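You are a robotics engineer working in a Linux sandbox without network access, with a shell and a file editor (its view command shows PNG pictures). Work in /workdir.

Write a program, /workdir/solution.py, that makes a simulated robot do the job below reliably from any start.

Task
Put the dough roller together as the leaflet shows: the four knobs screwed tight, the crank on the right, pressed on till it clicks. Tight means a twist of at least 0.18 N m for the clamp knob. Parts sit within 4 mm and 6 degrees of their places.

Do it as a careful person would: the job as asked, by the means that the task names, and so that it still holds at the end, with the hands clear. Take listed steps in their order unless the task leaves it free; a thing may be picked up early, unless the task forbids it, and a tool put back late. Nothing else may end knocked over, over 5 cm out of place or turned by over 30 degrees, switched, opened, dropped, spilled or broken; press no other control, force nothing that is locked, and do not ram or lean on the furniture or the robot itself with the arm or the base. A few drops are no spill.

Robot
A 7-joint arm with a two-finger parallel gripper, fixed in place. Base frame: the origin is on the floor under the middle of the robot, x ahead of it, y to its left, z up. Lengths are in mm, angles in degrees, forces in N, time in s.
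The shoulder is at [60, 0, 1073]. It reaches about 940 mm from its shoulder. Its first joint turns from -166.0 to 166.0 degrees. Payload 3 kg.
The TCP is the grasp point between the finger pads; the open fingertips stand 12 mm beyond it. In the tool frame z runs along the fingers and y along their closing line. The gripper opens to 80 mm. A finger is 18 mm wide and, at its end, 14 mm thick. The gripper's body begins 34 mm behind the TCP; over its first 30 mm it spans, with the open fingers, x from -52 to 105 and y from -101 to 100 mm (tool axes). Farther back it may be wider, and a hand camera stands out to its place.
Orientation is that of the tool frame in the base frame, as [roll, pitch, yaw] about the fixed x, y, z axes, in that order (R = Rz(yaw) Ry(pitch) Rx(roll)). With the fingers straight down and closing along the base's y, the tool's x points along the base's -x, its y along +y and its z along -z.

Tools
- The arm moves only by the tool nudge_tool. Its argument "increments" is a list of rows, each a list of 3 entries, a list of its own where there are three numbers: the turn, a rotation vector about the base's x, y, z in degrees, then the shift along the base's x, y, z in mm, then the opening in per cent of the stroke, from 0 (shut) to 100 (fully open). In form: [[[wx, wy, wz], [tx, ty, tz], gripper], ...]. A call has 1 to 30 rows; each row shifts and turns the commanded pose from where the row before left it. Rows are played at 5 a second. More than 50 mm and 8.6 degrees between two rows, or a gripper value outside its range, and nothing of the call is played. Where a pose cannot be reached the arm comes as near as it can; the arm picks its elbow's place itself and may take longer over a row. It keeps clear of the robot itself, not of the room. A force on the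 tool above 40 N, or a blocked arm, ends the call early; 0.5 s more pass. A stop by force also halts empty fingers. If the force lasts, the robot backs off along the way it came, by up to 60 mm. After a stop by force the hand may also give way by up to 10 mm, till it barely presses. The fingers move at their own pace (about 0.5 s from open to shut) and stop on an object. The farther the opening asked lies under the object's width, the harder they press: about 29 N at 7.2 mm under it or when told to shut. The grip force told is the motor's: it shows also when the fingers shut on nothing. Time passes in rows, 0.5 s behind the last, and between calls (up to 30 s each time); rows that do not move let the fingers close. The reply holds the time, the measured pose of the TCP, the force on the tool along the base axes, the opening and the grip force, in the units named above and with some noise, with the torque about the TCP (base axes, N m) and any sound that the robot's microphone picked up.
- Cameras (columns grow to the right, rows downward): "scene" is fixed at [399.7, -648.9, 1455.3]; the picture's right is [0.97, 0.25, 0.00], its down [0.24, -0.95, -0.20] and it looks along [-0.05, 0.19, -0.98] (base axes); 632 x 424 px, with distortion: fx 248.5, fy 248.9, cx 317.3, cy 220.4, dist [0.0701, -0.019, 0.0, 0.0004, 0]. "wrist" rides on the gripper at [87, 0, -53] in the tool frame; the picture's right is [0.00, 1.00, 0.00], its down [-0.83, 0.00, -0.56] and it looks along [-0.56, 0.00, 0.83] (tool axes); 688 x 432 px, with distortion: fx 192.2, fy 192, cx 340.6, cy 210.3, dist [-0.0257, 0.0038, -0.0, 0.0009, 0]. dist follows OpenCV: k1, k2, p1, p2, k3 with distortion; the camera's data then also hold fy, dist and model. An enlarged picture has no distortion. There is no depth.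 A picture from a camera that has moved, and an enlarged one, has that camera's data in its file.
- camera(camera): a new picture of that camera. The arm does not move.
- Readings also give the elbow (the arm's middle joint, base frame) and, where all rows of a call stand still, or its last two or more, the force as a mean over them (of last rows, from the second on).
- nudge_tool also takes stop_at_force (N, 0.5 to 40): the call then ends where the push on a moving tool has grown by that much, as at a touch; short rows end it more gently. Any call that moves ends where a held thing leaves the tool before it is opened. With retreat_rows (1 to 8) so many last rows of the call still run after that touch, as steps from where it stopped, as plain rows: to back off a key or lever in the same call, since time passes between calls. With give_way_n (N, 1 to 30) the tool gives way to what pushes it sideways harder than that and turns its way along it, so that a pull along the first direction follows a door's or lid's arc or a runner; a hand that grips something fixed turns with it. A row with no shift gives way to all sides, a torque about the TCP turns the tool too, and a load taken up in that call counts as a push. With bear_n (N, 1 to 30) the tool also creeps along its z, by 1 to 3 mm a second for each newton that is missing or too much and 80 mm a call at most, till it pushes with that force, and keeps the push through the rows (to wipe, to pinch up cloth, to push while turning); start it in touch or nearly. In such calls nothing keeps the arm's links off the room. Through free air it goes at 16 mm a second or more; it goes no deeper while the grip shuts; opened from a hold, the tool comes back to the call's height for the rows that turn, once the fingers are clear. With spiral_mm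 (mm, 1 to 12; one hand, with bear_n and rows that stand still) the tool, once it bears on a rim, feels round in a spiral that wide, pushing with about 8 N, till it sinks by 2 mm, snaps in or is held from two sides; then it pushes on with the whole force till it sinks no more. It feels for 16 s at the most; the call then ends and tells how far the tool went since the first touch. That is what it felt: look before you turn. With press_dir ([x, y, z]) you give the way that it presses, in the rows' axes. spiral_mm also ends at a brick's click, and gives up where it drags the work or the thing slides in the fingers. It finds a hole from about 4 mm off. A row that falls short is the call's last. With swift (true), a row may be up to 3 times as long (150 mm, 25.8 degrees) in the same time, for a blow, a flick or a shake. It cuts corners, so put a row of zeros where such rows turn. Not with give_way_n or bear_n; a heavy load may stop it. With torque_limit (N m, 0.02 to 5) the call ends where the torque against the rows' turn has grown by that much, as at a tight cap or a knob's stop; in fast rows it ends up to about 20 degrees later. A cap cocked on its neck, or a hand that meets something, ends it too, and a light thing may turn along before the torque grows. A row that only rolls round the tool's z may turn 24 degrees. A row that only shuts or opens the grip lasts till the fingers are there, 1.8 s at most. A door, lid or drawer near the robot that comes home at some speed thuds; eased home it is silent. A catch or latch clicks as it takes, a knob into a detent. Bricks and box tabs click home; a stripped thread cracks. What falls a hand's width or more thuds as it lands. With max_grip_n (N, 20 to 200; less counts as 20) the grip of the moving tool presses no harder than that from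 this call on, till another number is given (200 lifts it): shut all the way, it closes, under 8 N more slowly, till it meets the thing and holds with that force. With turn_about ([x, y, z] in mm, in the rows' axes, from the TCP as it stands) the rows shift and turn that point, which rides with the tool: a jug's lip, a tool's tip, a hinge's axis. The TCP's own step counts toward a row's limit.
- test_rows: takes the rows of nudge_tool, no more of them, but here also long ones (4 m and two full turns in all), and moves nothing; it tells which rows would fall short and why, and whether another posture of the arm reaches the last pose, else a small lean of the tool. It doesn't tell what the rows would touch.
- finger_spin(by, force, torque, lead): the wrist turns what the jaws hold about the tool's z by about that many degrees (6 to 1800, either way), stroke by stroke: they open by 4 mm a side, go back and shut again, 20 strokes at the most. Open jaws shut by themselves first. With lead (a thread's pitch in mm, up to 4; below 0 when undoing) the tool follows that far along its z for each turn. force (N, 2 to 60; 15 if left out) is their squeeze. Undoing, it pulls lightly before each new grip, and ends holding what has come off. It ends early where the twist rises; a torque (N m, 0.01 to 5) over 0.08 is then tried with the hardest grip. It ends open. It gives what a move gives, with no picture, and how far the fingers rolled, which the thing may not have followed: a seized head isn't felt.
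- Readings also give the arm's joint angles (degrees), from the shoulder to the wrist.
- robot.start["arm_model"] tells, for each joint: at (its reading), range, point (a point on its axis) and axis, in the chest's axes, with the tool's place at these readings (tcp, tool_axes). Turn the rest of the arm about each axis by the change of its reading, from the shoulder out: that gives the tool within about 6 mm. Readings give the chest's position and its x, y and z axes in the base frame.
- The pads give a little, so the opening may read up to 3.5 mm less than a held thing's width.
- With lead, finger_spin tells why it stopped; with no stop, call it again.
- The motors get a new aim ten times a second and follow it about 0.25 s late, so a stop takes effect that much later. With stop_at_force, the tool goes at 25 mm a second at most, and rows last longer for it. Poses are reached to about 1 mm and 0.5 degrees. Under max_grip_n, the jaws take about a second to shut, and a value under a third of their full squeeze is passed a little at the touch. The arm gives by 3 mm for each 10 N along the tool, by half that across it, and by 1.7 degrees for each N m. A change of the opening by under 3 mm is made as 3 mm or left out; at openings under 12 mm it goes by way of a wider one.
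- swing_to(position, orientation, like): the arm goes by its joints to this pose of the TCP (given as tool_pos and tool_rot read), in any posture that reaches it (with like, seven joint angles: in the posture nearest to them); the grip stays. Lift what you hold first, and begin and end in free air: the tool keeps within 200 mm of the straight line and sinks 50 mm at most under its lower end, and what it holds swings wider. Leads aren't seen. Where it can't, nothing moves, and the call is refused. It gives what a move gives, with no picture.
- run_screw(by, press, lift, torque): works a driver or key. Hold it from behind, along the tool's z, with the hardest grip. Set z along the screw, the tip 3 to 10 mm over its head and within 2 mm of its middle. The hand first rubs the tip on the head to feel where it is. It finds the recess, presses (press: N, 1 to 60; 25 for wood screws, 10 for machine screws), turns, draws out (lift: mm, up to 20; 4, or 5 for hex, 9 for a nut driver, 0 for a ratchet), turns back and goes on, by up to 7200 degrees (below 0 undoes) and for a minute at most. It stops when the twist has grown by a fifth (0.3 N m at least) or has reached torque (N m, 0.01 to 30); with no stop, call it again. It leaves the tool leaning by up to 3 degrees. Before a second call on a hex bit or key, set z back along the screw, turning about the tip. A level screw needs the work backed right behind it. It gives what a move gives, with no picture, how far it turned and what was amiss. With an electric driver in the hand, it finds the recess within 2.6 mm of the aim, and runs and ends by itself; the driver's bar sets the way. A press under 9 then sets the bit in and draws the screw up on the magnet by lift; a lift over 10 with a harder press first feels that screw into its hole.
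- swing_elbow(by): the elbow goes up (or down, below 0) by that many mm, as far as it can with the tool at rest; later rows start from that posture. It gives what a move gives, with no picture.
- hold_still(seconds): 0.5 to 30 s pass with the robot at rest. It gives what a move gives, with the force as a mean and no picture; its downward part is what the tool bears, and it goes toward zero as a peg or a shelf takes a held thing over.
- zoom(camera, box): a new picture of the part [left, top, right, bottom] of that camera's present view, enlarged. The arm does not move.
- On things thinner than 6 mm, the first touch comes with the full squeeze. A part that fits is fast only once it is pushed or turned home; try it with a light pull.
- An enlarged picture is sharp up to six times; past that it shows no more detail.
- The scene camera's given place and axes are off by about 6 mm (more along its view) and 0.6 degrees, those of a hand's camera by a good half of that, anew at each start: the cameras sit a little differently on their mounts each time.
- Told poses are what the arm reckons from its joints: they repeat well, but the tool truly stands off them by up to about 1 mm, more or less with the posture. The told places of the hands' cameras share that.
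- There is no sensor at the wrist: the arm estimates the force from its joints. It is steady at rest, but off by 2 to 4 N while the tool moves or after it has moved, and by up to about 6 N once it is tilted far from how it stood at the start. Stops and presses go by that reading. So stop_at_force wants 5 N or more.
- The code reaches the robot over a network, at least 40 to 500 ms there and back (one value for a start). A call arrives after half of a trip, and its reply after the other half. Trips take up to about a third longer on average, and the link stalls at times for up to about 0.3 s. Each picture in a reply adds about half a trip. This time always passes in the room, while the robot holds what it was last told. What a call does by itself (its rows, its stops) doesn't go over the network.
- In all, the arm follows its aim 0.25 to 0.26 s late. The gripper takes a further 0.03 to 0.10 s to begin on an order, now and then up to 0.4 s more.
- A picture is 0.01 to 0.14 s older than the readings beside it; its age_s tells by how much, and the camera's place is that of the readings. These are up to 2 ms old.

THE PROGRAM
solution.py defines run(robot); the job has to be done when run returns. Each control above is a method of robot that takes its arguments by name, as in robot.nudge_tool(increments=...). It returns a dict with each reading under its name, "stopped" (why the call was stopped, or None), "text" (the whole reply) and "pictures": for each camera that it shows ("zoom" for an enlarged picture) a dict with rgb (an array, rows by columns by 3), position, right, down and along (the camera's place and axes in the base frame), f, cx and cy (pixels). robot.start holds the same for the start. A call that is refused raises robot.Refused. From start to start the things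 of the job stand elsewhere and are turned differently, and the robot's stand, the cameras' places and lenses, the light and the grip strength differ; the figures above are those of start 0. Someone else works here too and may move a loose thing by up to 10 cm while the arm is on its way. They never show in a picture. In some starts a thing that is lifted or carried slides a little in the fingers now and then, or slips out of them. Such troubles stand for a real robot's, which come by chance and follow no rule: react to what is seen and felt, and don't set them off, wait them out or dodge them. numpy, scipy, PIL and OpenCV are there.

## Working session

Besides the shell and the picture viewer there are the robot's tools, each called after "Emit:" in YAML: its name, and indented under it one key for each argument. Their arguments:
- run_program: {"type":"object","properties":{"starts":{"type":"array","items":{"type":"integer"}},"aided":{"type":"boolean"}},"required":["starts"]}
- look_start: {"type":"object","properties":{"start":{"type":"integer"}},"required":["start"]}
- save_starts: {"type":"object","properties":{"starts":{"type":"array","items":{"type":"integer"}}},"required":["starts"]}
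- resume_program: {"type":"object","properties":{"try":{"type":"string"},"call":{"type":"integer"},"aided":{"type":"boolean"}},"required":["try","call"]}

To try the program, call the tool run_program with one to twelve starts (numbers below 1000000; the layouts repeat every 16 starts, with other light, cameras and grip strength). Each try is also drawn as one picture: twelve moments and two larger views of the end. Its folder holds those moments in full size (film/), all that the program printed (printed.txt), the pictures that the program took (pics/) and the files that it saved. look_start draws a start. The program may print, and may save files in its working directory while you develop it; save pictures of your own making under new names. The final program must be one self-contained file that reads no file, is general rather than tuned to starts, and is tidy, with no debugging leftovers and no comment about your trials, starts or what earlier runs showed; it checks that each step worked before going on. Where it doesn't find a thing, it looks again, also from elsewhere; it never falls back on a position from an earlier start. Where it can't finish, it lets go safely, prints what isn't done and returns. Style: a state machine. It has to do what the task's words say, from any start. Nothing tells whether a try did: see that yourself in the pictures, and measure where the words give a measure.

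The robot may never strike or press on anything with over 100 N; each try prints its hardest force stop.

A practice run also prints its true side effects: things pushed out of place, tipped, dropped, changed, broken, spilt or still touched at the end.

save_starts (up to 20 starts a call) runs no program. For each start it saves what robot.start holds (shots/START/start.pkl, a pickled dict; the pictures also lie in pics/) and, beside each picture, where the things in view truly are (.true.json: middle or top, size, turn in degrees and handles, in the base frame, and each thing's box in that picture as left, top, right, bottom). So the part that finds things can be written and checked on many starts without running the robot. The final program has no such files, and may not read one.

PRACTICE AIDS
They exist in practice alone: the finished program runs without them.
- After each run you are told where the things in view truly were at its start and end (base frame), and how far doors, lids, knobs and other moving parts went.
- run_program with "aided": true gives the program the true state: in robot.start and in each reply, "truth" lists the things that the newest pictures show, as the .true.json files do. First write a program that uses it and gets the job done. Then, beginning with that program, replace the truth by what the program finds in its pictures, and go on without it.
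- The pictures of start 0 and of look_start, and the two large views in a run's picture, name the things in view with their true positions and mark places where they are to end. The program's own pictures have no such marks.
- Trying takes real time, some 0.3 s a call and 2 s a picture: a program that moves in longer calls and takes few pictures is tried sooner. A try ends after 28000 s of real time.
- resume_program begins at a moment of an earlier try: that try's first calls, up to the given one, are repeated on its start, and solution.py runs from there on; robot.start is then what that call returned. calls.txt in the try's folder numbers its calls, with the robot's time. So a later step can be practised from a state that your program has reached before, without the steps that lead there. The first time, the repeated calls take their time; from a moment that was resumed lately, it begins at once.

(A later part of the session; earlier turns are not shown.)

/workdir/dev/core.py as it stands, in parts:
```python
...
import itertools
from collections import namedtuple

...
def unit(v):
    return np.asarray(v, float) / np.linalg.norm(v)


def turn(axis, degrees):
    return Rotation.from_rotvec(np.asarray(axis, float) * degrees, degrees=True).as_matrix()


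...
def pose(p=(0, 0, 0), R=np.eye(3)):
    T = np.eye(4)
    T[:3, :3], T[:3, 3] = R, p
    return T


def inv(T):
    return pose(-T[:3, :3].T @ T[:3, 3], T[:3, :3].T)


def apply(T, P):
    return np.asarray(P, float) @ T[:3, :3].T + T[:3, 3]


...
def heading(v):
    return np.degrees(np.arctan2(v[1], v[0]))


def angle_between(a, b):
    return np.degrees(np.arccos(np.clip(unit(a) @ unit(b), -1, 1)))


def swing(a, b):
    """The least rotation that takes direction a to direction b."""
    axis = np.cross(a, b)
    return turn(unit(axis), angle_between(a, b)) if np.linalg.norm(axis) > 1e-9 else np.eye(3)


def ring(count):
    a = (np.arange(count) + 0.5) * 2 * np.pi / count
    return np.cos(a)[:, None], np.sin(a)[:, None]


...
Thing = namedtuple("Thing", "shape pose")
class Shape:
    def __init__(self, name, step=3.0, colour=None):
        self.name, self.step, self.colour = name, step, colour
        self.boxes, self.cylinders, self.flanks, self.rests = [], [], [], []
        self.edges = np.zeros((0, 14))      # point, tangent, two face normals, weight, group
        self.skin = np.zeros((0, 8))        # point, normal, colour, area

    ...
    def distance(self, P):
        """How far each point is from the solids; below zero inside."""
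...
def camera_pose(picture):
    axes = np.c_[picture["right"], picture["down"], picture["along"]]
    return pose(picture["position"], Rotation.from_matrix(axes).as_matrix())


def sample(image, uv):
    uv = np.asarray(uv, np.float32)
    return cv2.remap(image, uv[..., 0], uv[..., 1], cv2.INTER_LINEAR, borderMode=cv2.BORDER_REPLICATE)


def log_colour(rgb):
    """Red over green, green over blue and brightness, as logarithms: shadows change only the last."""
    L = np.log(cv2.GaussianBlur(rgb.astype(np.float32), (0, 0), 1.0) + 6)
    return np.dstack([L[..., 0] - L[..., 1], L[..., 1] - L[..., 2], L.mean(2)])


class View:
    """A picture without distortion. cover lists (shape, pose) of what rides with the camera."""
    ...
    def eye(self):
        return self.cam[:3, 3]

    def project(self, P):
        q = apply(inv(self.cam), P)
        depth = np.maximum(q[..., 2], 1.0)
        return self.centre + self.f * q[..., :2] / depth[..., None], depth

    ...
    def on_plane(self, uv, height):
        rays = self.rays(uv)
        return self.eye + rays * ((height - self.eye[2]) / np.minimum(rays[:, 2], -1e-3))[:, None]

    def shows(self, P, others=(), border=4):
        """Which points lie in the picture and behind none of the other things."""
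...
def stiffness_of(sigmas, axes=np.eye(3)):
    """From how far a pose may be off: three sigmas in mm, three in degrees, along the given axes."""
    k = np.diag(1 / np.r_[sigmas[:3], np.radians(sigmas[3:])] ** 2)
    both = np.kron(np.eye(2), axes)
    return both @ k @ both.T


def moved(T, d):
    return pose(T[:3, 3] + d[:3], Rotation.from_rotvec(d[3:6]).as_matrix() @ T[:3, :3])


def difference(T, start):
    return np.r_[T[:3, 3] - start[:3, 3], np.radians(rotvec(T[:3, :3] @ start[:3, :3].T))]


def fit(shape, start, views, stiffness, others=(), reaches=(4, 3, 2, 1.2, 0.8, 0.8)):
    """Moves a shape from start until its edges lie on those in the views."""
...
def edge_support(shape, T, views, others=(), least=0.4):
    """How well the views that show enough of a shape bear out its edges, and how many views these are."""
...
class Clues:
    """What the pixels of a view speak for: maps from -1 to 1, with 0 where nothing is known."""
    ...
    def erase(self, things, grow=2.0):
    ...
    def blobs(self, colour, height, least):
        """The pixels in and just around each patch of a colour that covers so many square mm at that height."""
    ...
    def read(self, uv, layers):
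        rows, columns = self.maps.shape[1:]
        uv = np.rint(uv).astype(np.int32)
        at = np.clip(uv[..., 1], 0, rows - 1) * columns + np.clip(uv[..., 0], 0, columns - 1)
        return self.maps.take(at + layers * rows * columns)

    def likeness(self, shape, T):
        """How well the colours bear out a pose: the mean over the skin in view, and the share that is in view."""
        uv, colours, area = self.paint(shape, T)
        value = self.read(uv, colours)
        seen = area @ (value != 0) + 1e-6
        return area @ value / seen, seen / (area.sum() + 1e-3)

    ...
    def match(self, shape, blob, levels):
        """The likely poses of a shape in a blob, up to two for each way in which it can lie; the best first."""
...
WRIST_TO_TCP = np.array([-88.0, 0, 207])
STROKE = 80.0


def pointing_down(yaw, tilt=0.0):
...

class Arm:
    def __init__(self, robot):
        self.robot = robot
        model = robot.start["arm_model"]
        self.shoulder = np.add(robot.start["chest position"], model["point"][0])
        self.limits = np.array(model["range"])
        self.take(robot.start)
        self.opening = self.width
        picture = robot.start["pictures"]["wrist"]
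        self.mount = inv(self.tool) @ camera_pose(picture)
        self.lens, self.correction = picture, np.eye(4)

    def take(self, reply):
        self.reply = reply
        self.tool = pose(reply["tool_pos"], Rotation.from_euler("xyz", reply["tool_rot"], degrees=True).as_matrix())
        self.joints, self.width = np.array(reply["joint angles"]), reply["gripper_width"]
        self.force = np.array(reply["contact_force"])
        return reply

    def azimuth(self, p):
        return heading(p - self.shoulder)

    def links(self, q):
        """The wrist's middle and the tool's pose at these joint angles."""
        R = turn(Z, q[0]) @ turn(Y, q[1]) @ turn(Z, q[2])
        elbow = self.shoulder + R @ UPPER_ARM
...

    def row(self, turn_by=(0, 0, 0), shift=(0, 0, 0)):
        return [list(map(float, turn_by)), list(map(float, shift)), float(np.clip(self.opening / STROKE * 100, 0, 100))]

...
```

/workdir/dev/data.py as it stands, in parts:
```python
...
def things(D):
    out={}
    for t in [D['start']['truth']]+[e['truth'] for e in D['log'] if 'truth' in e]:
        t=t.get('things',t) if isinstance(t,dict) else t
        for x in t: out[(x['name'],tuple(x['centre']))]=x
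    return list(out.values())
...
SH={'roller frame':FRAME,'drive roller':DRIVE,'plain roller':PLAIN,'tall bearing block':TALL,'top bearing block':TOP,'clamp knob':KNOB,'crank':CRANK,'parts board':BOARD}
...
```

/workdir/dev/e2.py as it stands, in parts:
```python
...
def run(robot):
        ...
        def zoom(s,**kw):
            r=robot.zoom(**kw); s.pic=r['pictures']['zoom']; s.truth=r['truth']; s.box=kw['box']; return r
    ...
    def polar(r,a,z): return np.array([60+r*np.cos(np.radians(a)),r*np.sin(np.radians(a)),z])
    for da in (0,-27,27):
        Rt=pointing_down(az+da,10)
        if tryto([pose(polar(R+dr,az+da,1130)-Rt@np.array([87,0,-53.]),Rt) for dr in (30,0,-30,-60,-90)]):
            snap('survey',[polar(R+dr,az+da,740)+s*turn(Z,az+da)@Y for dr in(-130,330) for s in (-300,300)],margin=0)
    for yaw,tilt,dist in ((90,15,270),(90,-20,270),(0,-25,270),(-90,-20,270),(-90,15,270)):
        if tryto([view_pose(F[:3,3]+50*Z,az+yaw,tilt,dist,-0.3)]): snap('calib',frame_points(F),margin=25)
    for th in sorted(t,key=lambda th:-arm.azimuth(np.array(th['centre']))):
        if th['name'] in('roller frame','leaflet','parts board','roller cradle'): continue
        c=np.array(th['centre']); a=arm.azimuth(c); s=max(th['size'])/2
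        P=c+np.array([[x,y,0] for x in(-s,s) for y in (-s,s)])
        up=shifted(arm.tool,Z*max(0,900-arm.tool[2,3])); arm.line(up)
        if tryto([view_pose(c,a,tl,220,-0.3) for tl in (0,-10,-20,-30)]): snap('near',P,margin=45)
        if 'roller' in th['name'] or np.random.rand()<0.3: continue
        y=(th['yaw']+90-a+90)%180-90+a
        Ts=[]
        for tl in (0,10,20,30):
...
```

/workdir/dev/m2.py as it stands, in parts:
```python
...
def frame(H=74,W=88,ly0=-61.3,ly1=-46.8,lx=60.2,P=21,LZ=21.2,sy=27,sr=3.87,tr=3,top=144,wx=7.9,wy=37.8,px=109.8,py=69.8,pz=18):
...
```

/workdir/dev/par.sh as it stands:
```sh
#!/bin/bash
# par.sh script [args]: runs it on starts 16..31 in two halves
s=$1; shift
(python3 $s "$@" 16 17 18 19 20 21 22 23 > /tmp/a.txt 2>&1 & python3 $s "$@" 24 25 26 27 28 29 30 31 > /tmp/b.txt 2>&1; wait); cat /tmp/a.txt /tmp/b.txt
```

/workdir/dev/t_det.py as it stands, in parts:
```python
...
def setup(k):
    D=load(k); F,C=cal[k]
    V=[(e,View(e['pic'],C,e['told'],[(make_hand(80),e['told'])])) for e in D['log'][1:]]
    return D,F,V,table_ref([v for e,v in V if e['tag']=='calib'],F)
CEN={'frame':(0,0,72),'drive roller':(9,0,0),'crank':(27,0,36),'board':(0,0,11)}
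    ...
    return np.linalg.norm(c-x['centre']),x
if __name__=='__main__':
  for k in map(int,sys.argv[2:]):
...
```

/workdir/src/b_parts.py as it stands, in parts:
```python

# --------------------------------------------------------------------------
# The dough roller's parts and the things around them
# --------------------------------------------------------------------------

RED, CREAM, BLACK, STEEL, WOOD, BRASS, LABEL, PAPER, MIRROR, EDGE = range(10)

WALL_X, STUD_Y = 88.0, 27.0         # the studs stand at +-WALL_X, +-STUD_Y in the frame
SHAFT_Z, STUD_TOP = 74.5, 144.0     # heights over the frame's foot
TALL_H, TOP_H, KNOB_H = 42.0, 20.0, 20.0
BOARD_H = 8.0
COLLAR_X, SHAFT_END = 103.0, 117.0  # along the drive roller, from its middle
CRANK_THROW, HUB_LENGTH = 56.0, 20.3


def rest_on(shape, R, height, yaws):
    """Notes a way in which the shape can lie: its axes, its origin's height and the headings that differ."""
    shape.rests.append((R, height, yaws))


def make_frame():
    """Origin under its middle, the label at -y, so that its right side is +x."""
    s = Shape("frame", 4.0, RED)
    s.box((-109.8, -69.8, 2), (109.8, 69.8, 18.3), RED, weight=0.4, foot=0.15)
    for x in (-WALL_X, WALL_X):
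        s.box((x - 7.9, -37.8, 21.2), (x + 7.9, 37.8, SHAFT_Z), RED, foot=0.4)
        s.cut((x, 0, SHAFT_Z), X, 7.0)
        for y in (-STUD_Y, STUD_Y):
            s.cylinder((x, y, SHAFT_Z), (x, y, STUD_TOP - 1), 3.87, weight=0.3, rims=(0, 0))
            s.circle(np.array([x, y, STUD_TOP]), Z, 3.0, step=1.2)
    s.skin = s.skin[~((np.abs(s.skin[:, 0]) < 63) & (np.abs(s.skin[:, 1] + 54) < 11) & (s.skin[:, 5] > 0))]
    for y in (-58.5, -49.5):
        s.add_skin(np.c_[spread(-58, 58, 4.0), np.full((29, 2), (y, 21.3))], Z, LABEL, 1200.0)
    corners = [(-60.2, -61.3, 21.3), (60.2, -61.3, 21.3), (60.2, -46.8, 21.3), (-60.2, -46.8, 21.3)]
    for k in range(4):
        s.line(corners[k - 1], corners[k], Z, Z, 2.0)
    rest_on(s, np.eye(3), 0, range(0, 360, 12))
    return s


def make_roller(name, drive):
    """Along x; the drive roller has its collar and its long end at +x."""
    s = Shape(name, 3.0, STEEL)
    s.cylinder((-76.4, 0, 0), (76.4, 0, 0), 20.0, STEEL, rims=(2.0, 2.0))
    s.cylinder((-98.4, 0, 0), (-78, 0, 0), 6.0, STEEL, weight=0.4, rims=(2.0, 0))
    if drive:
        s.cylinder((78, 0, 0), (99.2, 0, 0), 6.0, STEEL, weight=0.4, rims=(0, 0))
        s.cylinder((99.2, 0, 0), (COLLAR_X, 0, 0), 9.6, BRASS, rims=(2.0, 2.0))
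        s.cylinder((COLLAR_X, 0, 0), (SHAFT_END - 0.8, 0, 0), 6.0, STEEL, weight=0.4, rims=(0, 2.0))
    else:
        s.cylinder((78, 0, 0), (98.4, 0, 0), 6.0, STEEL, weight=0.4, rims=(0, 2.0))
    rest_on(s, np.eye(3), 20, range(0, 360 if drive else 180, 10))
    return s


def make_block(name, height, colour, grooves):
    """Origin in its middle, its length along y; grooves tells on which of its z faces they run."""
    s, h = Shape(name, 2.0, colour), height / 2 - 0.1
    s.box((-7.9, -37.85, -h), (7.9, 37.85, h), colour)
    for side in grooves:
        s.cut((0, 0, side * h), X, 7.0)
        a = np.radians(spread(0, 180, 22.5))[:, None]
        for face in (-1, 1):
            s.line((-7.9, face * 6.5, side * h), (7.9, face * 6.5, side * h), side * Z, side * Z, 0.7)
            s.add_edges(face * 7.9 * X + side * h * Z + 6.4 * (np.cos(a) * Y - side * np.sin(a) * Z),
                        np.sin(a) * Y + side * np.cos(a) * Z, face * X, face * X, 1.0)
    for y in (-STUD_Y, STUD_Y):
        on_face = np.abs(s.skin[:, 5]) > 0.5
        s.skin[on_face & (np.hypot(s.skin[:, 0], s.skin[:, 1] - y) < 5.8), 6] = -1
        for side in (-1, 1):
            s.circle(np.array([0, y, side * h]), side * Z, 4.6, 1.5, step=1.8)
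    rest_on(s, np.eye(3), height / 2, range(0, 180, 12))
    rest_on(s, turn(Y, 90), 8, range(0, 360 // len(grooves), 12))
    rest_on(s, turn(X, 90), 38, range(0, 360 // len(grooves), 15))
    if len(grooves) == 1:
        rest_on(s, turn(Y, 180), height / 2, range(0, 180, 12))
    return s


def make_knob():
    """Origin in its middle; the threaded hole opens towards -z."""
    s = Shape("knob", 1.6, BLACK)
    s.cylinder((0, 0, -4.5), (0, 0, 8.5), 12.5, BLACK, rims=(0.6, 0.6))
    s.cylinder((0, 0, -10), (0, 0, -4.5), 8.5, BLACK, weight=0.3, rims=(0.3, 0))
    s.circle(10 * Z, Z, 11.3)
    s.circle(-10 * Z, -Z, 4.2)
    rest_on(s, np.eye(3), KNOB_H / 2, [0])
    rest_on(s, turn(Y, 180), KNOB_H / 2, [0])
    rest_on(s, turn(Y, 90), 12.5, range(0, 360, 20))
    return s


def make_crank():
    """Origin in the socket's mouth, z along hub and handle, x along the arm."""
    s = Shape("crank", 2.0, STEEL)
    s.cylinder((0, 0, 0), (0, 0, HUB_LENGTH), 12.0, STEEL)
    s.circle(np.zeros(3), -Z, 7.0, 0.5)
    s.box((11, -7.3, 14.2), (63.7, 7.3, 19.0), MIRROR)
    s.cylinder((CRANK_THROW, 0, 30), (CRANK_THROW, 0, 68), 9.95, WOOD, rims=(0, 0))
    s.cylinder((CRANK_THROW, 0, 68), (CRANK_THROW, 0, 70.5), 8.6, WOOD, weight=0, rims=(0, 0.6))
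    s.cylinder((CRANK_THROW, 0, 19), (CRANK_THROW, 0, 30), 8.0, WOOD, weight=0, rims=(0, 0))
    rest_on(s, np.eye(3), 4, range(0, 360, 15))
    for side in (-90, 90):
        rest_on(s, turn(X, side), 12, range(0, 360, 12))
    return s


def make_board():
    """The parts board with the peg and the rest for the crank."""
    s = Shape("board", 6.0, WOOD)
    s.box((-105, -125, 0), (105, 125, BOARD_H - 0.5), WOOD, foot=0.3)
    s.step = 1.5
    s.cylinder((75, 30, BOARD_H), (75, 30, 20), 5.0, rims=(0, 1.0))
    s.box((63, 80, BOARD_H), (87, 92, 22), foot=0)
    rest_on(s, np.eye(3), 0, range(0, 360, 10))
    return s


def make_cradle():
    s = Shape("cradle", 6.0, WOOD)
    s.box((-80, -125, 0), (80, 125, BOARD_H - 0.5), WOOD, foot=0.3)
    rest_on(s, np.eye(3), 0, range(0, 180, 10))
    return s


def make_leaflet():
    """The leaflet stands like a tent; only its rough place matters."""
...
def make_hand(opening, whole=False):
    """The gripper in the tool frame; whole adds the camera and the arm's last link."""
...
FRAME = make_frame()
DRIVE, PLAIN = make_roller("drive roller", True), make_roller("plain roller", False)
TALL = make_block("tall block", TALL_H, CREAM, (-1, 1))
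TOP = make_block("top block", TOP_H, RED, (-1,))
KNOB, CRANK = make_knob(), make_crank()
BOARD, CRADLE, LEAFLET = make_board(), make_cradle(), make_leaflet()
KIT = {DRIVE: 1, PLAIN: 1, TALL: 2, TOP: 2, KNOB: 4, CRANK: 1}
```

View /workdir/pics/m.png

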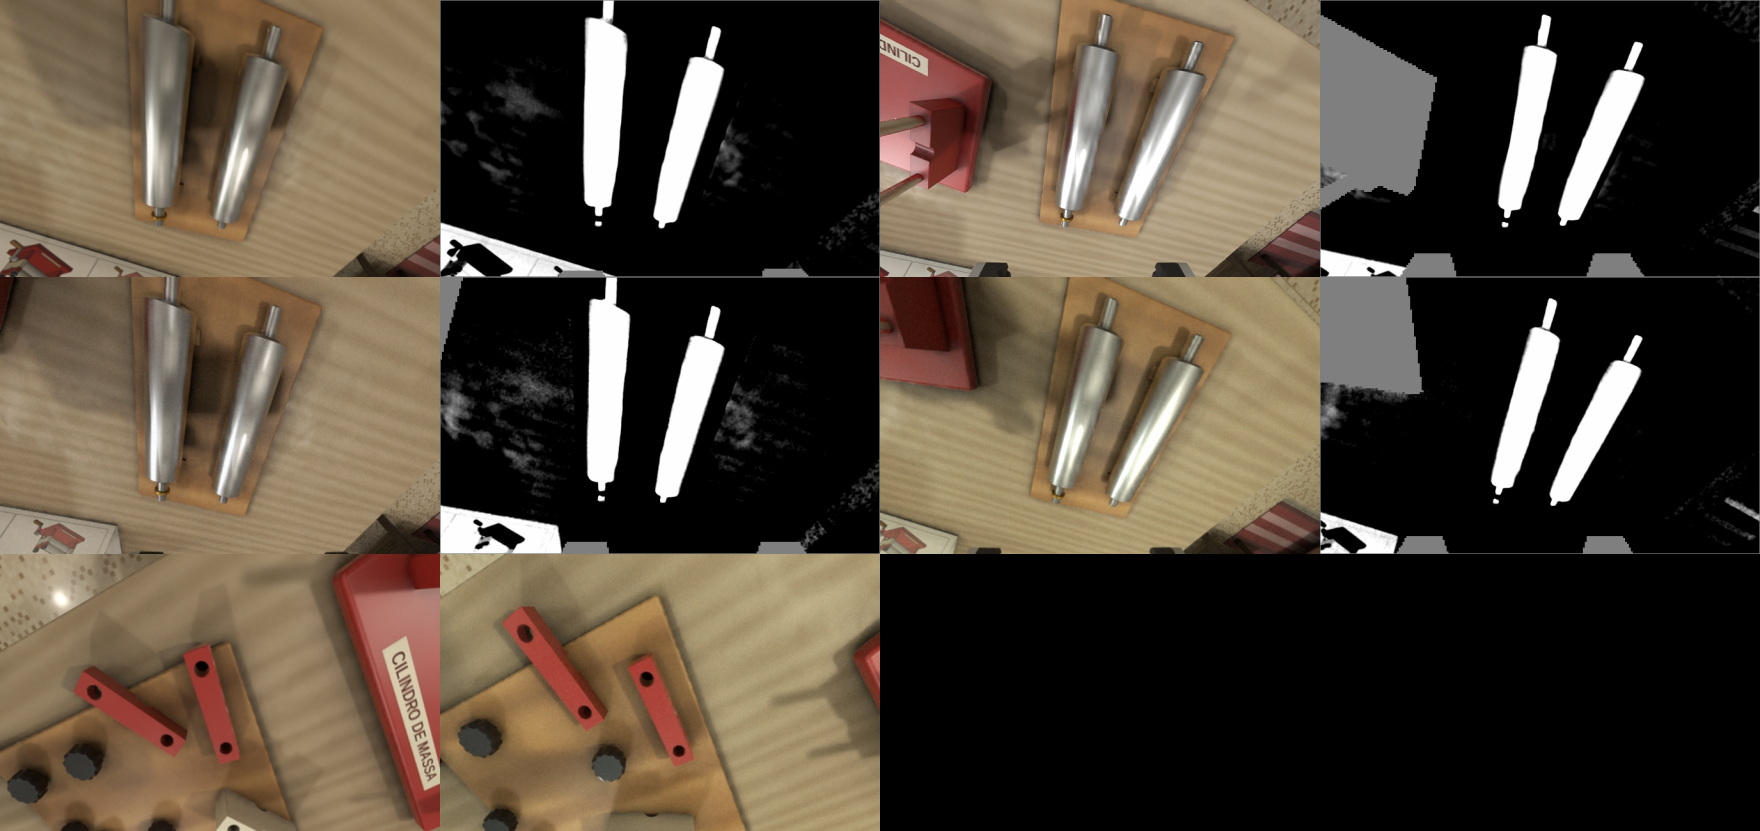

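```bash
cd /workdir && python3 - <<'EOF'
s=open('src/a_geometry.py').read()
s=s.replace("from collections import namedtuple","from collections import Counter, namedtuple")
s=s.replace("self.boxes, self.cylinders, self.flanks, self.rests = [], [], [], []\n","""self.boxes, self.cylinders, self.flanks = [], [], []
        self.rests, self.twins = [], []     # the ways in which it can lie; moves that leave it looking alike
""")
s=s.rstrip('\n')+'''

    @functools.cached_property
    def probe(self):
        """Points all over it, for telling how near it comes to something."""
        box_corners = [c for box in self.boxes for c in itertools.product(*box.T)]
        return np.vstack([self.skin[:, :3], self.edges[:, :3], np.reshape(box_corners, (-1, 3))])

    @functools.cached_property
    def bounds(self):
        return np.array([self.probe.min(0), self.probe.max(0)])

    @functools.cached_property
    def radius(self):
        return np.linalg.norm(self.bounds[1] - self.bounds[0]) / 2


def middle(thing):
    return apply(thing.pose, thing.shape.bounds.mean(0))


def corners(thing):
    return apply(thing.pose, list(itertools.product(*thing.shape.bounds.T)))


def lowest(thing):
    return (thing.shape.probe @ thing.pose[2, :3]).min() + thing.pose[2, 3]


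def gap(thing, others, far):
    """How near a thing comes to the others, or far if that is less; below zero where they overlap."""
    centre = middle(thing)
    for other in others:
        if np.linalg.norm(centre - middle(other)) < thing.shape.radius + other.shape.radius + far:
            for a, b in ((thing, other), (other, thing)):
                P = apply(inv(b.pose) @ a.pose, a.shape.probe)
                P = P[((P > b.shape.bounds[0] - far) & (P < b.shape.bounds[1] + far)).all(1)]
                if len(P):
                    far = min(far, b.shape.distance(P).min())
    return far


def overlap(a, b, depth=4.0):
    """Whether one of two things reaches that deep into the other."""
    def inside(a, b):
        P = a.shape.skin[:, :3] - depth * a.shape.skin[:, 3:6]
        return b.shape.distance(apply(inv(b.pose) @ a.pose, P)).min() < 0
    return gap(a, [b], 1.0) < 1.0 and (inside(a, b) or inside(b, a))
'''
s=s.replace('''def ring(count):''','''def across(v):
    """A direction square to v."""
    return unit(np.cross(v, np.eye(3)[np.argmin(np.abs(v))]))


def about(point, R):
    """The move that turns by R about a point."""
    return pose(point - R @ point, R)


def ring(count):''')
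s=s.replace('''    return np.degrees(np.arccos(np.clip(unit(a) @ unit(b), -1, 1)))


def swing(a, b):
    """The least rotation that takes direction a to direction b."""
    axis = np.cross(a, b)
    return turn(unit(axis), angle_between(a, b)) if np.linalg.norm(axis) > 1e-9 else np.eye(3)
''','''    return np.degrees(np.arccos(np.clip(unit(a) @ unit(b), -1, 1)))


def apart(A, B):
    """How far two poses differ, in mm and in degrees."""
    cosine = ((A[:3, :3] * B[:3, :3]).sum() - 1) / 2
    return np.linalg.norm(A[:3, 3] - B[:3, 3]), np.degrees(np.arccos(np.clip(cosine, -1, 1)))
''')
open('src/a_geometry.py','w').write(s)

s=open('src/b_parts.py').read()
s=s.replace("""    rest_on(s, np.eye(3), 20, range(0, 360 if drive else 180, 10))
""","""    rest_on(s, np.eye(3), 23, range(0, 360 if drive else 180, 10))
    s.twins = [pose(R=turn(Z, 180))] if drive else []
""")
s=s.replace("""        rest_on(s, turn(Y, 180), height / 2, range(0, 180, 12))
""","""        rest_on(s, turn(Y, 180), height / 2, range(0, 180, 12))
        s.twins = [pose(R=turn(Y, 180))]
""")
s=s.replace("""    rest_on(s, turn(Y, 90), 12.5, range(0, 360, 20))
""","""    rest_on(s, turn(Y, 90), 12.5, range(0, 360, 20))
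    s.twins = [pose(R=turn(Y, 180))]
""")
s=s.replace("""        rest_on(s, turn(X, side), 12, range(0, 360, 12))
""","""        rest_on(s, turn(X, side), 12, range(0, 360, 12))
    s.twins = [about(10 * Z, turn(axis, angle)) for axis in (X, Z) for angle in (-11, 11)]
""")
s=s.replace("""    rest_on(s, np.eye(3), 0, range(0, 360, 10))
    return s


def make_cradle():
    s = Shape("cradle", 6.0, WOOD)
    s.box((-80, -125, 0), (80, 125, BOARD_H - 0.5), WOOD, foot=0.3)
    rest_on(s, np.eye(3), 0, range(0, 180, 10))
    return s
""","""    rest_on(s, np.eye(3), 0, range(0, 360, 10))
    s.twins = [pose(R=turn(Z, 180))]
    return s


def make_slab(name, lo, hi):
    s = Shape(name, 12.0)
    s.box(lo, hi)
    return s
""")
s=s.replace("BOARD, CRADLE, LEAFLET = make_board(), make_cradle(), make_leaflet()\n","""BOARD, LEAFLET = make_board(), make_leaflet()
CRADLE = make_slab("cradle", (-135, -90, 0), (135, 90, BOARD_H - 1))
WRIST = make_slab("wrist", (-55, -55, -55), (55, 55, 55))
""")
s=s.replace("KIT = {DRIVE: 1, PLAIN: 1, TALL: 2, TOP: 2, KNOB: 4, CRANK: 1}\n",'''ROLLERS = (DRIVE, PLAIN)


# --------------------------------------------------------------------------
# How the parts go together, and how they can be held and put down
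# --------------------------------------------------------------------------

# seats: where its origin ends, in the frame's axes; turns: the ways round that fit; way: the way out of the seat;
# mouth: how far out it comes free; stop: how far out a straight push ends; early: how far out it may be let go.
Joint = namedtuple("Joint", "seats turns way mouth stop early")


def rolls(axis, first=np.eye(3)):
    return [turn(axis, angle) @ first for angle in range(0, 360, 15)]


def on_walls(height, ys=(0,)):
    return [np.array([x, y, height]) for x in (-WALL_X, WALL_X) for y in ys]


UPPER_SHAFT_Z = SHAFT_Z + TALL_H
STUD_FREE = STUD_TOP - UPPER_SHAFT_Z - TOP_H
JOINTS = {      # in the leaflet's order
    DRIVE: Joint([SHAFT_Z * Z], rolls(X), Z, 22.0, 0, 0),
    TALL: Joint(on_walls(SHAFT_Z + TALL_H / 2), [np.eye(3), turn(X, 180), turn(Y, 180), turn(Z, 180)],
                Z, STUD_TOP - SHAFT_Z, 0, 36),
    PLAIN: Joint([UPPER_SHAFT_Z * Z], rolls(X) + rolls(X, turn(Z, 180)), Z, 22.0, 0, 0),
    TOP: Joint(on_walls(UPPER_SHAFT_Z + TOP_H / 2), [np.eye(3), turn(Z, 180)], Z, STUD_FREE + TOP_H, 0, 19),
    KNOB: Joint(on_walls(UPPER_SHAFT_Z + TOP_H + KNOB_H / 2, (-STUD_Y, STUD_Y)), rolls(Z),
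                Z, STUD_FREE, STUD_FREE - 0.8, 0),
    CRANK: Joint([np.array([COLLAR_X, 0, SHAFT_Z])], rolls(X, turn(Y, 90)), X, SHAFT_END - COLLAR_X, 0, 0)}

# How a part may be let go on the table, the best first: an axis of it, its angle to the vertical, the slack.
STANDS = {DRIVE: [(X, 90, 6)], PLAIN: [(X, 90, 6)],
          TALL: [(Z, 0, 10), (Z, 180, 10), (X, 0, 25), (X, 180, 25), (Y, 0, 4), (Y, 180, 4)],
          TOP: [(Z, 0, 20), (X, 0, 25), (X, 180, 25), (Z, 180, 20), (Y, 0, 4), (Y, 180, 4)],
          KNOB: [(Z, 0, 22), (Z, 90, 16), (Z, 180, 25)],
          CRANK: [(Y, 0, 16), (Y, 180, 16)]}

Grip = namedtuple("Grip", "tool width cost")      # the tool's pose in the part's axes


def grip_at(point, closing, approach, width, cost):
    return [Grip(pose(point, np.c_[np.cross(y, approach), y, approach]), width, cost) for y in (closing, -closing)]


def flat_grips(centre, size, axis, cost):
    """Grips on two opposite faces of a box, from all sides and to several depths."""
    grips, closing = [], np.eye(3)[axis]
    for angle in range(0, 360, 15):
        approach = turn(closing, angle) @ across(closing)
        edge = (np.array(size) / 2 / (np.abs(approach) + 1e-9)).min()
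        for depth, extra in ((7, 0.1), (4, 0), (1, 0.6), (-2, 1.3)):
            grips += grip_at(centre - (edge - depth) * approach, closing, approach, size[axis], cost + extra)
    return grips


def round_grips(centre, axis, width, leans, backs, cost, step=15):
    """Grips across a cylinder; leans maps the angles towards its axis to their cost, backs the TCP's distances."""
    grips = []
    for angle in np.arange(0, 360, step):
        square = turn(axis, angle) @ across(axis)
        for (lean, a), (back, b) in itertools.product(leans.items(), backs.items()):
            approach = square * np.cos(np.radians(lean)) + axis * np.sin(np.radians(lean))
            grips += grip_at(centre - back * approach, np.cross(axis, square), approach, width, cost + a + b)
    return grips


@functools.lru_cache(None)
def grips_of(shape):
    if shape in ROLLERS:
        leans = {a: abs(a) / 40 for a in np.arange(-30, 31, 7.5)}
        return [grip for x in (0, -15, 15)
                for grip in round_grips(x * X, X, 40, leans, {2: 0, 6: 0.6}, abs(x) / 12, 7.5)]
    if shape is KNOB:
        return round_grips(2 * Z, Z, 25.5, {a: 0 for a in range(-90, 91, 15)}, {4: 0, 7: 0.6}, 0, 22.5)
    if shape is CRANK:
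        leans = {a: abs(a) / 60 for a in range(-90, 46, 15)}
        return ([grip for z in (40, 47, 54, 61)
                 for grip in round_grips(np.array([CRANK_THROW, 0, z]), Z, 20, leans, {2: 0, 6: 0.6}, (z - 40) / 25)]
                + flat_grips(np.array([29, 0, 16.6]), (8, 14.6, 4.8), 2, 2.0))
    height = TALL_H if shape is TALL else TOP_H
    return (flat_grips(0 * Y, (16, 76, height), 0, 0) + flat_grips(0 * Y, (16, 76, height), 1, 0.5)
            + [grip for y in (-14, 14) for grip in flat_grips(y * Y, (16, 48, height), 0, 1.0)])
''')
open('src/b_parts.py','w').write(s)

s=open('src/e_arm.py').read()
a=s.index("class Arm:"); b=s.index("    def azimuth(self, p):"); c=s.index("    def row(self")
s=s[:a]+'''class Arm:
    def __init__(self, robot):
        self.robot = robot
        model = robot.start["arm_model"]
        self.shoulder = np.add(robot.start["chest position"], model["point"][0])
        self.limits = np.array(model["range"])
        self.lens, self.correction = robot.start["pictures"]["wrist"], np.eye(4)
        self.wait(0.5)
        self.aim, self.opening = self.tool, self.width
        self.mount = inv(self.tool) @ camera_pose(self.whole_picture("wrist"))

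    def take(self, reply):
        self.reply = reply
        self.tool = pose(reply["tool_pos"], Rotation.from_euler("xyz", reply["tool_rot"], degrees=True).as_matrix())
        self.joints, self.width = np.array(reply["joint angles"]), reply["gripper_width"]
        return not reply["stopped"]

'''+s[b:c]+'''    def wait(self, seconds):
        self.take(self.robot.hold_still(seconds=seconds))

    def play(self, steps, **options):
        """Plays rows of (turn, shift); true if nothing stopped them."""
        stroke = float(np.clip(self.opening / STROKE * 100, 0, 100))
        rows = [[list(map(float, spin)), list(map(float, shift)), stroke] for spin, shift in steps]
        done = self.take(self.robot.nudge_tool(increments=rows, **options))
        for spin, shift in steps:
            self.aim = moved(self.aim, np.r_[shift, np.radians(spin)])
        if not done or options.keys() & {"give_way_n", "bear_n"}:
            self.aim = self.tool
        return done

    def line(self, T, step=40.0, rest=1, **options):
        """Goes straight to T, by so many mm a row."""
        d = difference(T, self.aim)
        shift, spin = d[:3], np.degrees(d[3:])
        count = int(np.clip(np.ceil(max(np.linalg.norm(shift) / step, np.linalg.norm(spin) / 7)), 1, 30 - rest))
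        return self.play([(spin / count, shift / count)] * count + [STILL] * rest, **options)

    def settle(self, T):
        """Goes to T through free air, and makes up for what the arm falls short of it."""
        done = self.line(T, step=12.0)
        for _ in range(2):
            mm, degrees = apart(T, self.tool)
            if done and (mm > 0.8 or degrees > 0.6):
                self.aim = self.tool
                done = self.line(T)
        return done

    def swing(self, T, q):
        """Goes to T by the joints; where that is refused, along the same way in rows."""
        angles = Rotation.from_matrix(T[:3, :3]).as_euler("xyz", degrees=True)
        try:
            done = self.take(self.robot.swing_to(position=T[:3, 3].tolist(), orientation=angles.tolist(),
                                                 like=q.tolist()))
        except self.robot.Refused:
            log("swing refused")  # dbg
            way = [self.links(between)[1] for between in self.joint_path(self.joints, q, 25)[1:-1]]
            return all(self.line(between, rest=0) for between in [*way, T]) and self.settle(T)
        self.aim = T if done else self.tool
        return done

    @staticmethod
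    def joint_path(start, end, step):
        span = np.abs((end - start) * (2, 2, 2, 2, 1, 1, 0.7)).max()
        return np.linspace(start, end, int(span / step) + 2)

    def grip(self, opening):
        self.opening = min(opening, STROKE)
        self.play([STILL] * 2)

    def spin(self, **order):
        done = self.take(self.robot.finger_spin(**order))
        self.aim, self.opening = self.tool, self.width
        return done

    def heard(self, *sounds):
        return any(sound in line for line in self.reply["text"].splitlines() if line.startswith("heard")
                   for sound in sounds)

    def whole_picture(self, camera):
        rows, columns = self.robot.start["pictures"][camera]["rgb"].shape[:2]
        return self.robot.zoom(camera=camera, box=[0, 0, columns, rows])["pictures"]["zoom"]

    def look(self, P=None, margin=12.0, held=()):
        """An enlarged picture from the hand's camera that takes in the points P."""
        size = np.array(self.lens["rgb"].shape[1::-1])
        lo, hi = 0 * size, size
        if P is not None:
            q = apply(inv(self.tool @ self.mount @ self.correction), P)
            depth = np.maximum(q[:, 2:], 20)
            uv = self.lens["f"] * q[:, :2] / depth
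            uv *= 1 + self.lens["dist"][0] * np.minimum((uv ** 2).sum(1, keepdims=True) / self.lens["f"] ** 2, 4)
            uv += (self.lens["cx"], self.lens["cy"])
            pad = margin * self.lens["f"] / depth
            lo, hi = np.clip((uv - pad).min(0), 0, size), np.clip((uv + pad).max(0), 0, size)
        half = size / 2 * np.clip(((hi - lo) / size).max(), 1 / 6, 1)
        centre = np.clip((lo + hi) / 2, half, size - half)
        box = np.clip(np.round(np.r_[centre - half, centre + half]), 0, np.r_[size, size])
        picture = self.robot.zoom(camera="wrist", box=box.astype(int).tolist())["pictures"]["zoom"]
        tool = camera_pose(picture) @ inv(self.mount)
        riders = [Thing(make_hand(round(self.width)), np.eye(4)), *held]
        return View(picture, self.correction, tool, [Thing(shape, tool @ T) for shape, T in riders])
'''
s=s.replace("STROKE = 80.0\n","STROKE = 80.0\nSTILL = (np.zeros(3), np.zeros(3))      # a row that doesn't move\n")
open('src/e_arm.py','w').write(s)

open('src/f_scene.py','w').write('''

# --------------------------------------------------------------------------
# What is known about the table
# --------------------------------------------------------------------------

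Sighting = namedtuple("Sighting", "thing support")


def flat(mm, degrees, height=0.3):
    """The stiffness of something that stands flat on the table."""
    return stiffness_of((mm, mm, height, 0.002, 0.002, degrees))


def appraise(shape, starts, views, stiffness, others, reaches=(4, 3, 2, 1.2, 0.8, 0.8), least=0.4):
    """The best of the fits from several starts."""
    poses = [fit(shape, T, views, stiffness, others, reaches) for T in starts]
    return max((Sighting(Thing(shape, T), edge_support(shape, T, views, others, least)) for T in poses),
               key=lambda sighting: sighting.support.merit if sighting.support.views else -np.inf)


def with_twins(thing):
    return [thing.pose] + [thing.pose @ twin for twin in thing.shape.twins]


def sight_frame(view, levels, table=None):
    """What may be the frame in a view, the best first."""
    clues = Clues(view, np.mean(levels), table)
    found = [appraise(FRAME, [T], [view], flat(15, 5, 15), (), (8, 6, 5, 4, 3, 2, 1.5, 1))
             for blob in clues.blobs(RED, np.mean(levels), 4000) for _, T in clues.match(FRAME, blob, levels)
             if clues.likeness(FRAME, T)[0] > 0.4]
    return sorted((s for s in found if s.support.views), key=lambda s: -s.support.share)


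def table_colour(views, frame):
    P = apply(frame, [(x, y, 0) for x in range(-100, 101, 10) for y in (-110, -100, 100, 110)])
    spots = [sample(log_colour(view.rgb), view.project(P)[0][None])[0][view.shows(P, [Thing(FRAME, frame)])]
             for view in views]
    return np.median(np.vstack(spots), axis=0)


def rough_calibration(views, frame, table):
    """The frame's pose and the camera's offset that explain where the views show the frame."""
    A, b, yaws = [np.c_[0 * np.eye(3), 0.1 * np.eye(3)], np.c_[0.05 * np.eye(3), 0 * np.eye(3)]], [0 * X] * 2, [0]
    for view in views:
        for thing, support in sight_frame(view, frame[2, 3] + np.array([-12, 0, 12]), table)[:1]:
            d = difference(thing.pose, frame)
            if support.share > 0.45 and np.linalg.norm(d[:3]) < 60 and abs(d[5]) < 0.2:
                A.append(np.c_[np.eye(3), -view.cam[:3, :3]])
                b.append(d[:3])
                yaws.append(d[5])
    solution = np.linalg.lstsq(np.vstack(A), np.concatenate(b), rcond=None)[0]
    return moved(frame, np.r_[solution[:3], 0, 0, np.median(yaws)]), pose(solution[3:])


class Scene:
    def __init__(self, frame, table):
        self.frame, self.table = frame, table
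        self.fitted = []        # parts on the frame, in the frame's axes
        self.loose = []         # parts that lie about
        self.around = {}        # board, cradle and leaflet by their shapes

    @property
    def level(self):
        return self.frame[2, 3]

    def machine(self):
        return [Thing(FRAME, self.frame)] + [Thing(shape, self.frame @ T) for shape, T in self.fitted]

    def everything(self, but=None):
        return [t for t in [*self.machine(), *self.loose, *self.around.values()] if t is not but]

    def standing(self, but=None):
        """The things that can hide a part."""
        return [t for t in self.everything(but) if t.shape not in (BOARD, CRADLE)]

    def free_seats(self, shape):
        taken = [T[:3, 3] for other, T in self.fitted if other is shape]
        return [seat for seat in JOINTS[shape].seats if all(np.linalg.norm(seat - p) > 20 for p in taken)]

    def missing(self, shape):
        return len(self.free_seats(shape)) - sum(t.shape is shape for t in self.loose)

    def forget(self, thing):
        self.loose = [t for t in self.loose if t is not thing]

    def near_frame(self, p):
        return np.linalg.norm(p[:2] - self.frame[:2, 3]) < 700

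    def find_large(self, shape, views, least):
        """Looks for the board or the leaflet."""
        others = self.standing(self.around.get(shape))
        guesses = []
        for view in views:
            clues = Clues(view, self.level, self.table, others)
            guesses += [(score * (view.project(T[:3, 3])[1] / view.f) ** 2, T)
                        for blob in clues.blobs(shape.colour, self.level, least)
                        for score, T in clues.match(shape, blob, [self.level])
                        if self.near_frame(T[:3, 3]) and not overlap(Thing(shape, T), others[0], 10)]
        starts = [T for _, T in sorted(guesses, key=lambda guess: -guess[0])[:6]]
        if starts:
            thing, support = appraise(shape, starts, views, flat(15, 6), others, (14, 12, 9, 6, 4, 3, 2, 1), 0.25)
            thing, support = appraise(shape, with_twins(thing), views, flat(4, 2), others, least=0.25)
            log("large", shape.name, thing.pose, support)  # dbg
            if support.share > 0.25:
                self.around[shape] = thing

    def note_cradle(self):
        """The cradle lies under the rollers."""
        poses = [t.pose for t in self.loose if t.shape in ROLLERS]
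        if poses and CRADLE not in self.around:
            x, y, _ = np.mean([T[:3, 3] for T in poses], axis=0)
            self.around[CRADLE] = Thing(CRADLE, pose((x, y, self.level), turn(Z, heading(poses[0][:3, 0]))))

    def judge(self, shape, T, views, others):
        """Fits a loose part from a guess and from its look-alikes."""
        stiffness = stiffness_of((5, 5, 1.5, 3, 3, 8) if shape in ROLLERS else (5, 5, 4, 6, 6, 8))
        first = appraise(shape, [T], views, stiffness, others)
        if first.support.share < 0.3 or (shape is CRANK and first.support.share > 0.8):
            return first
        return appraise(shape, with_twins(first.thing), views, stiffness, others)

    def accept(self, sightings, clues):
        """Adds the sightings that the pictures bear out, the best first."""
        added = []
        for thing, support in sorted(sightings, key=lambda s: -s.support.merit):
            looks = np.array([c.likeness(*thing) for c in clues])
            colour = looks[:, 0] @ looks[:, 1] / (looks[:, 1].sum() + 1e-6)
            sure = support.share + 0.3 * colour > (0.66 if support.views > 1 else 0.78)
            if (sure and self.missing(thing.shape) > 0 and lowest(thing) > self.level - 7
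                    and not any(overlap(thing, other) for other in self.standing())):
                log("seen", thing.shape.name, thing.pose, support, colour)  # dbg
                self.loose.append(thing)
                added.append(thing)
        for c in clues:
            c.erase(added)
        return added

    def review(self, views):
        """Measures the loose parts anew that the views show, drops those that are gone, looks for the missing."""
        shown = [t for t in self.loose if edge_support(*t, views, self.standing(t), 0.7).views]
        again = [self.judge(*t, views, self.standing(t)) for t in shown]
        for thing in shown:
            self.forget(thing)
        clues = [Clues(view, self.level, self.table, self.standing()) for view in views]
        self.accept(again, clues)
        for group in ((TALL, TOP, KNOB), ROLLERS, (CRANK,)):
            for c in clues:
                while self.accept([s for shape in group if self.missing(shape) > 0
                                   for s in self.discover(shape, c, views)], clues):
                    pass
        self.note_cradle()
        if BOARD in self.around:
            board, support = appraise(BOARD, with_twins(self.around[BOARD]), views, flat(1.5, 0.7),
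                                      self.standing(), least=0.05)
            if support.share > 0.45:
                self.around[BOARD] = board

    def discover(self, shape, clues, views):
        """Sightings of a shape wherever a view shows its colour."""
        height = self.level + 20
        return [self.judge(shape, T, views, self.standing())
                for blob in clues.blobs(shape.colour, height, 1200 if shape in ROLLERS else 70)
                if len(blob) < 0.3 * clues.maps[0].size and self.near_frame(clues.view.on_plane(blob.mean(0), height)[0])
                for _, T in clues.match(shape, blob, [self.level + 5])[:3]
                if np.all(np.array(clues.likeness(shape, T)) > (-0.3 if shape is TALL else 0.1, 0.4))]
''')
open('src/z_debug.py','w').write('''

def log(*items):  # dbg
    def text(x):  # dbg
        if isinstance(x, Support): return "s%.2f/m%.0f/n%d" % x  # dbg
        if isinstance(x, np.ndarray) and x.shape == (4, 4): return "[%.1f %.1f %.1f | %.1f %.1f %.1f]" % (*x[:3, 3], *Rotation.from_matrix(x[:3, :3]).as_euler("xyz", degrees=True))  # dbg
        if isinstance(x, (np.ndarray, list, tuple)): return "(" + " ".join(map(text, x)) + ")"  # dbg
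        return "%.2f" % x if isinstance(x, (float, np.floating)) else str(x)  # dbg
    LOG.append(" ".join(map(text, items)))  # dbg
    if ECHO: print(LOG[-1], file=ECHO[0], flush=True)  # dbg
LOG, ECHO = [], []  # dbg
''')
EOF
python3 build.py -; cd dev; cat > t_surv.py <<'EOF'
from t_det import *
import core
def report(D,found,views):
    T=things(D); out=[]
    for th in found:
        c=apply(th.pose,CEN.get(th.shape.name,(0,0,0)))
        L=[x for x in T if SH.get(x['name']) is th.shape]
        x=min(L,key=lambda x:np.linalg.norm(c-x['centre'])); d=np.linalg.norm(c-x['centre'])
        tilt=angle_between(th.pose[:3,2],Z) if th.shape not in(DRIVE,PLAIN) else 90
        sup=edge_support(*th,views)
        if d>3 or abs(tilt-x['tilt'])>6: out.append('%s:%.2f(d%.0f t%.0f/%d n%d)'%(th.shape.name[:2],sup.share,d,tilt,x['tilt'],sup.views))
    return ' '.join(out)
if __name__=='__main__':
  for k in map(int,sys.argv[1:]):
    D,F,V,ref=setup(k); sc=Scene(F,ref); views=[v for e,v in V if e['tag']=='survey']; t0=time.time()
    sc.review(views); t1=time.time()
    sc.find_large(BOARD,views,12000)
    T={x['name']:x for x in things(D)}; ar=[]
    for th in sc.around.values():
        x=T.get({'board':'parts board','cradle':'roller cradle'}.get(th.shape.name,th.shape.name))
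        ar.append('%s %.0f/%.0f'%(th.shape.name[:2],np.linalg.norm(th.pose[:2,3]-x['centre'][:2]),(heading(th.pose[:3,0])-x['yaw']+180)%360-180) if x else '?')
    print(k,'%.0f+%.0fs'%(t1-t0,time.time()-t1),report(D,sc.loose,views),'MISSING',[s.name for s in JOINTS if sc.missing(s)],ar,flush=True)
EOF
time ./par.sh t_surv.py
```

```text
16 10+2s kn:0.75(d4 t4/0 n1) MISSING [] ['cr 10/90', 'bo 1/0']
17 10+1s kn:0.81(d4 t2/0 n1) MISSING [] ['cr 9/90', 'bo 1/-0']
18 14+2s kn:0.81(d5 t1/0 n1) kn:0.81(d4 t1/0 n1) kn:0.73(d3 t2/0 n1) MISSING [] ['cr 11/90', 'bo 1/-0']
19 10+2s kn:0.81(d3 t1/0 n1) MISSING [] ['cr 9/90', 'bo 1/-0']
20 9+2s cr:0.64(d4 t101/103 n2) MISSING [] ['cr 11/90', 'bo 1/0']
21 20+2s kn:0.85(d3 t0/0 n1) kn:0.82(d3 t1/0 n1) kn:0.72(d3 t3/0 n1) MISSING ['plain roller'] ['cr 42/91', 'bo 1/0']
22 17+2s kn:0.82(d3 t0/0 n1) MISSING [] ['cr 10/89', 'bo 2/-0']
23 10+2s kn:0.80(d5 t1/0 n1) cr:0.77(d3 t101/103 n1) MISSING [] ['cr 10/90', 'bo 0/-0']
24 11+2s kn:0.83(d3 t0/0 n1) kn:0.81(d4 t2/0 n1) kn:0.72(d3 t3/0 n1) cr:0.61(d8 t81/90 n1) MISSING [] ['cr 9/90', 'bo 2/0']
25 11+2s kn:0.82(d3 t2/0 n1) MISSING [] ['cr 11/90', 'bo 1/-0']
26 19+2s kn:0.78(d4 t1/0 n1) kn:0.77(d5 t1/0 n1) kn:0.74(d3 t0/0 n1) MISSING [] ['cr 10/90', 'bo 2/-0']
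27 14+2s kn:0.79(d6 t1/0 n1) cr:0.86(d4 t81/90 n1) MISSING [] ['cr 9/90', 'bo 1/0']
28 16+2s kn:0.75(d5 t1/0 n1) kn:0.74(d3 t2/0 n1) kn:0.68(d3 t1/0 n1) MISSING [] ['cr 10/90', 'bo 597/4']
29 21+2s kn:0.80(d3 t1/0 n1) kn:0.68(d5 t2/7 n1) cr:0.68(d6 t92/90 n1) MISSING [] ['cr 11/89', 'bo 1/-0']
30 18+2s ta:0.52(d470 t0/0 n2) kn:0.81(d4 t2/0 n1) kn:0.80(d4 t0/0 n1) kn:0.81(d3 t0/0 n1) kn:0.77(d5 t3/0 n1) MISSING ['drive roller'] ['cr 40/90', 'bo 0/-0']
31 13+2s  MISSING [] ['cr 10/90', 'bo 0/-0']
real	2m22.358s
user	4m16.581s
sys	0m1.191s
```

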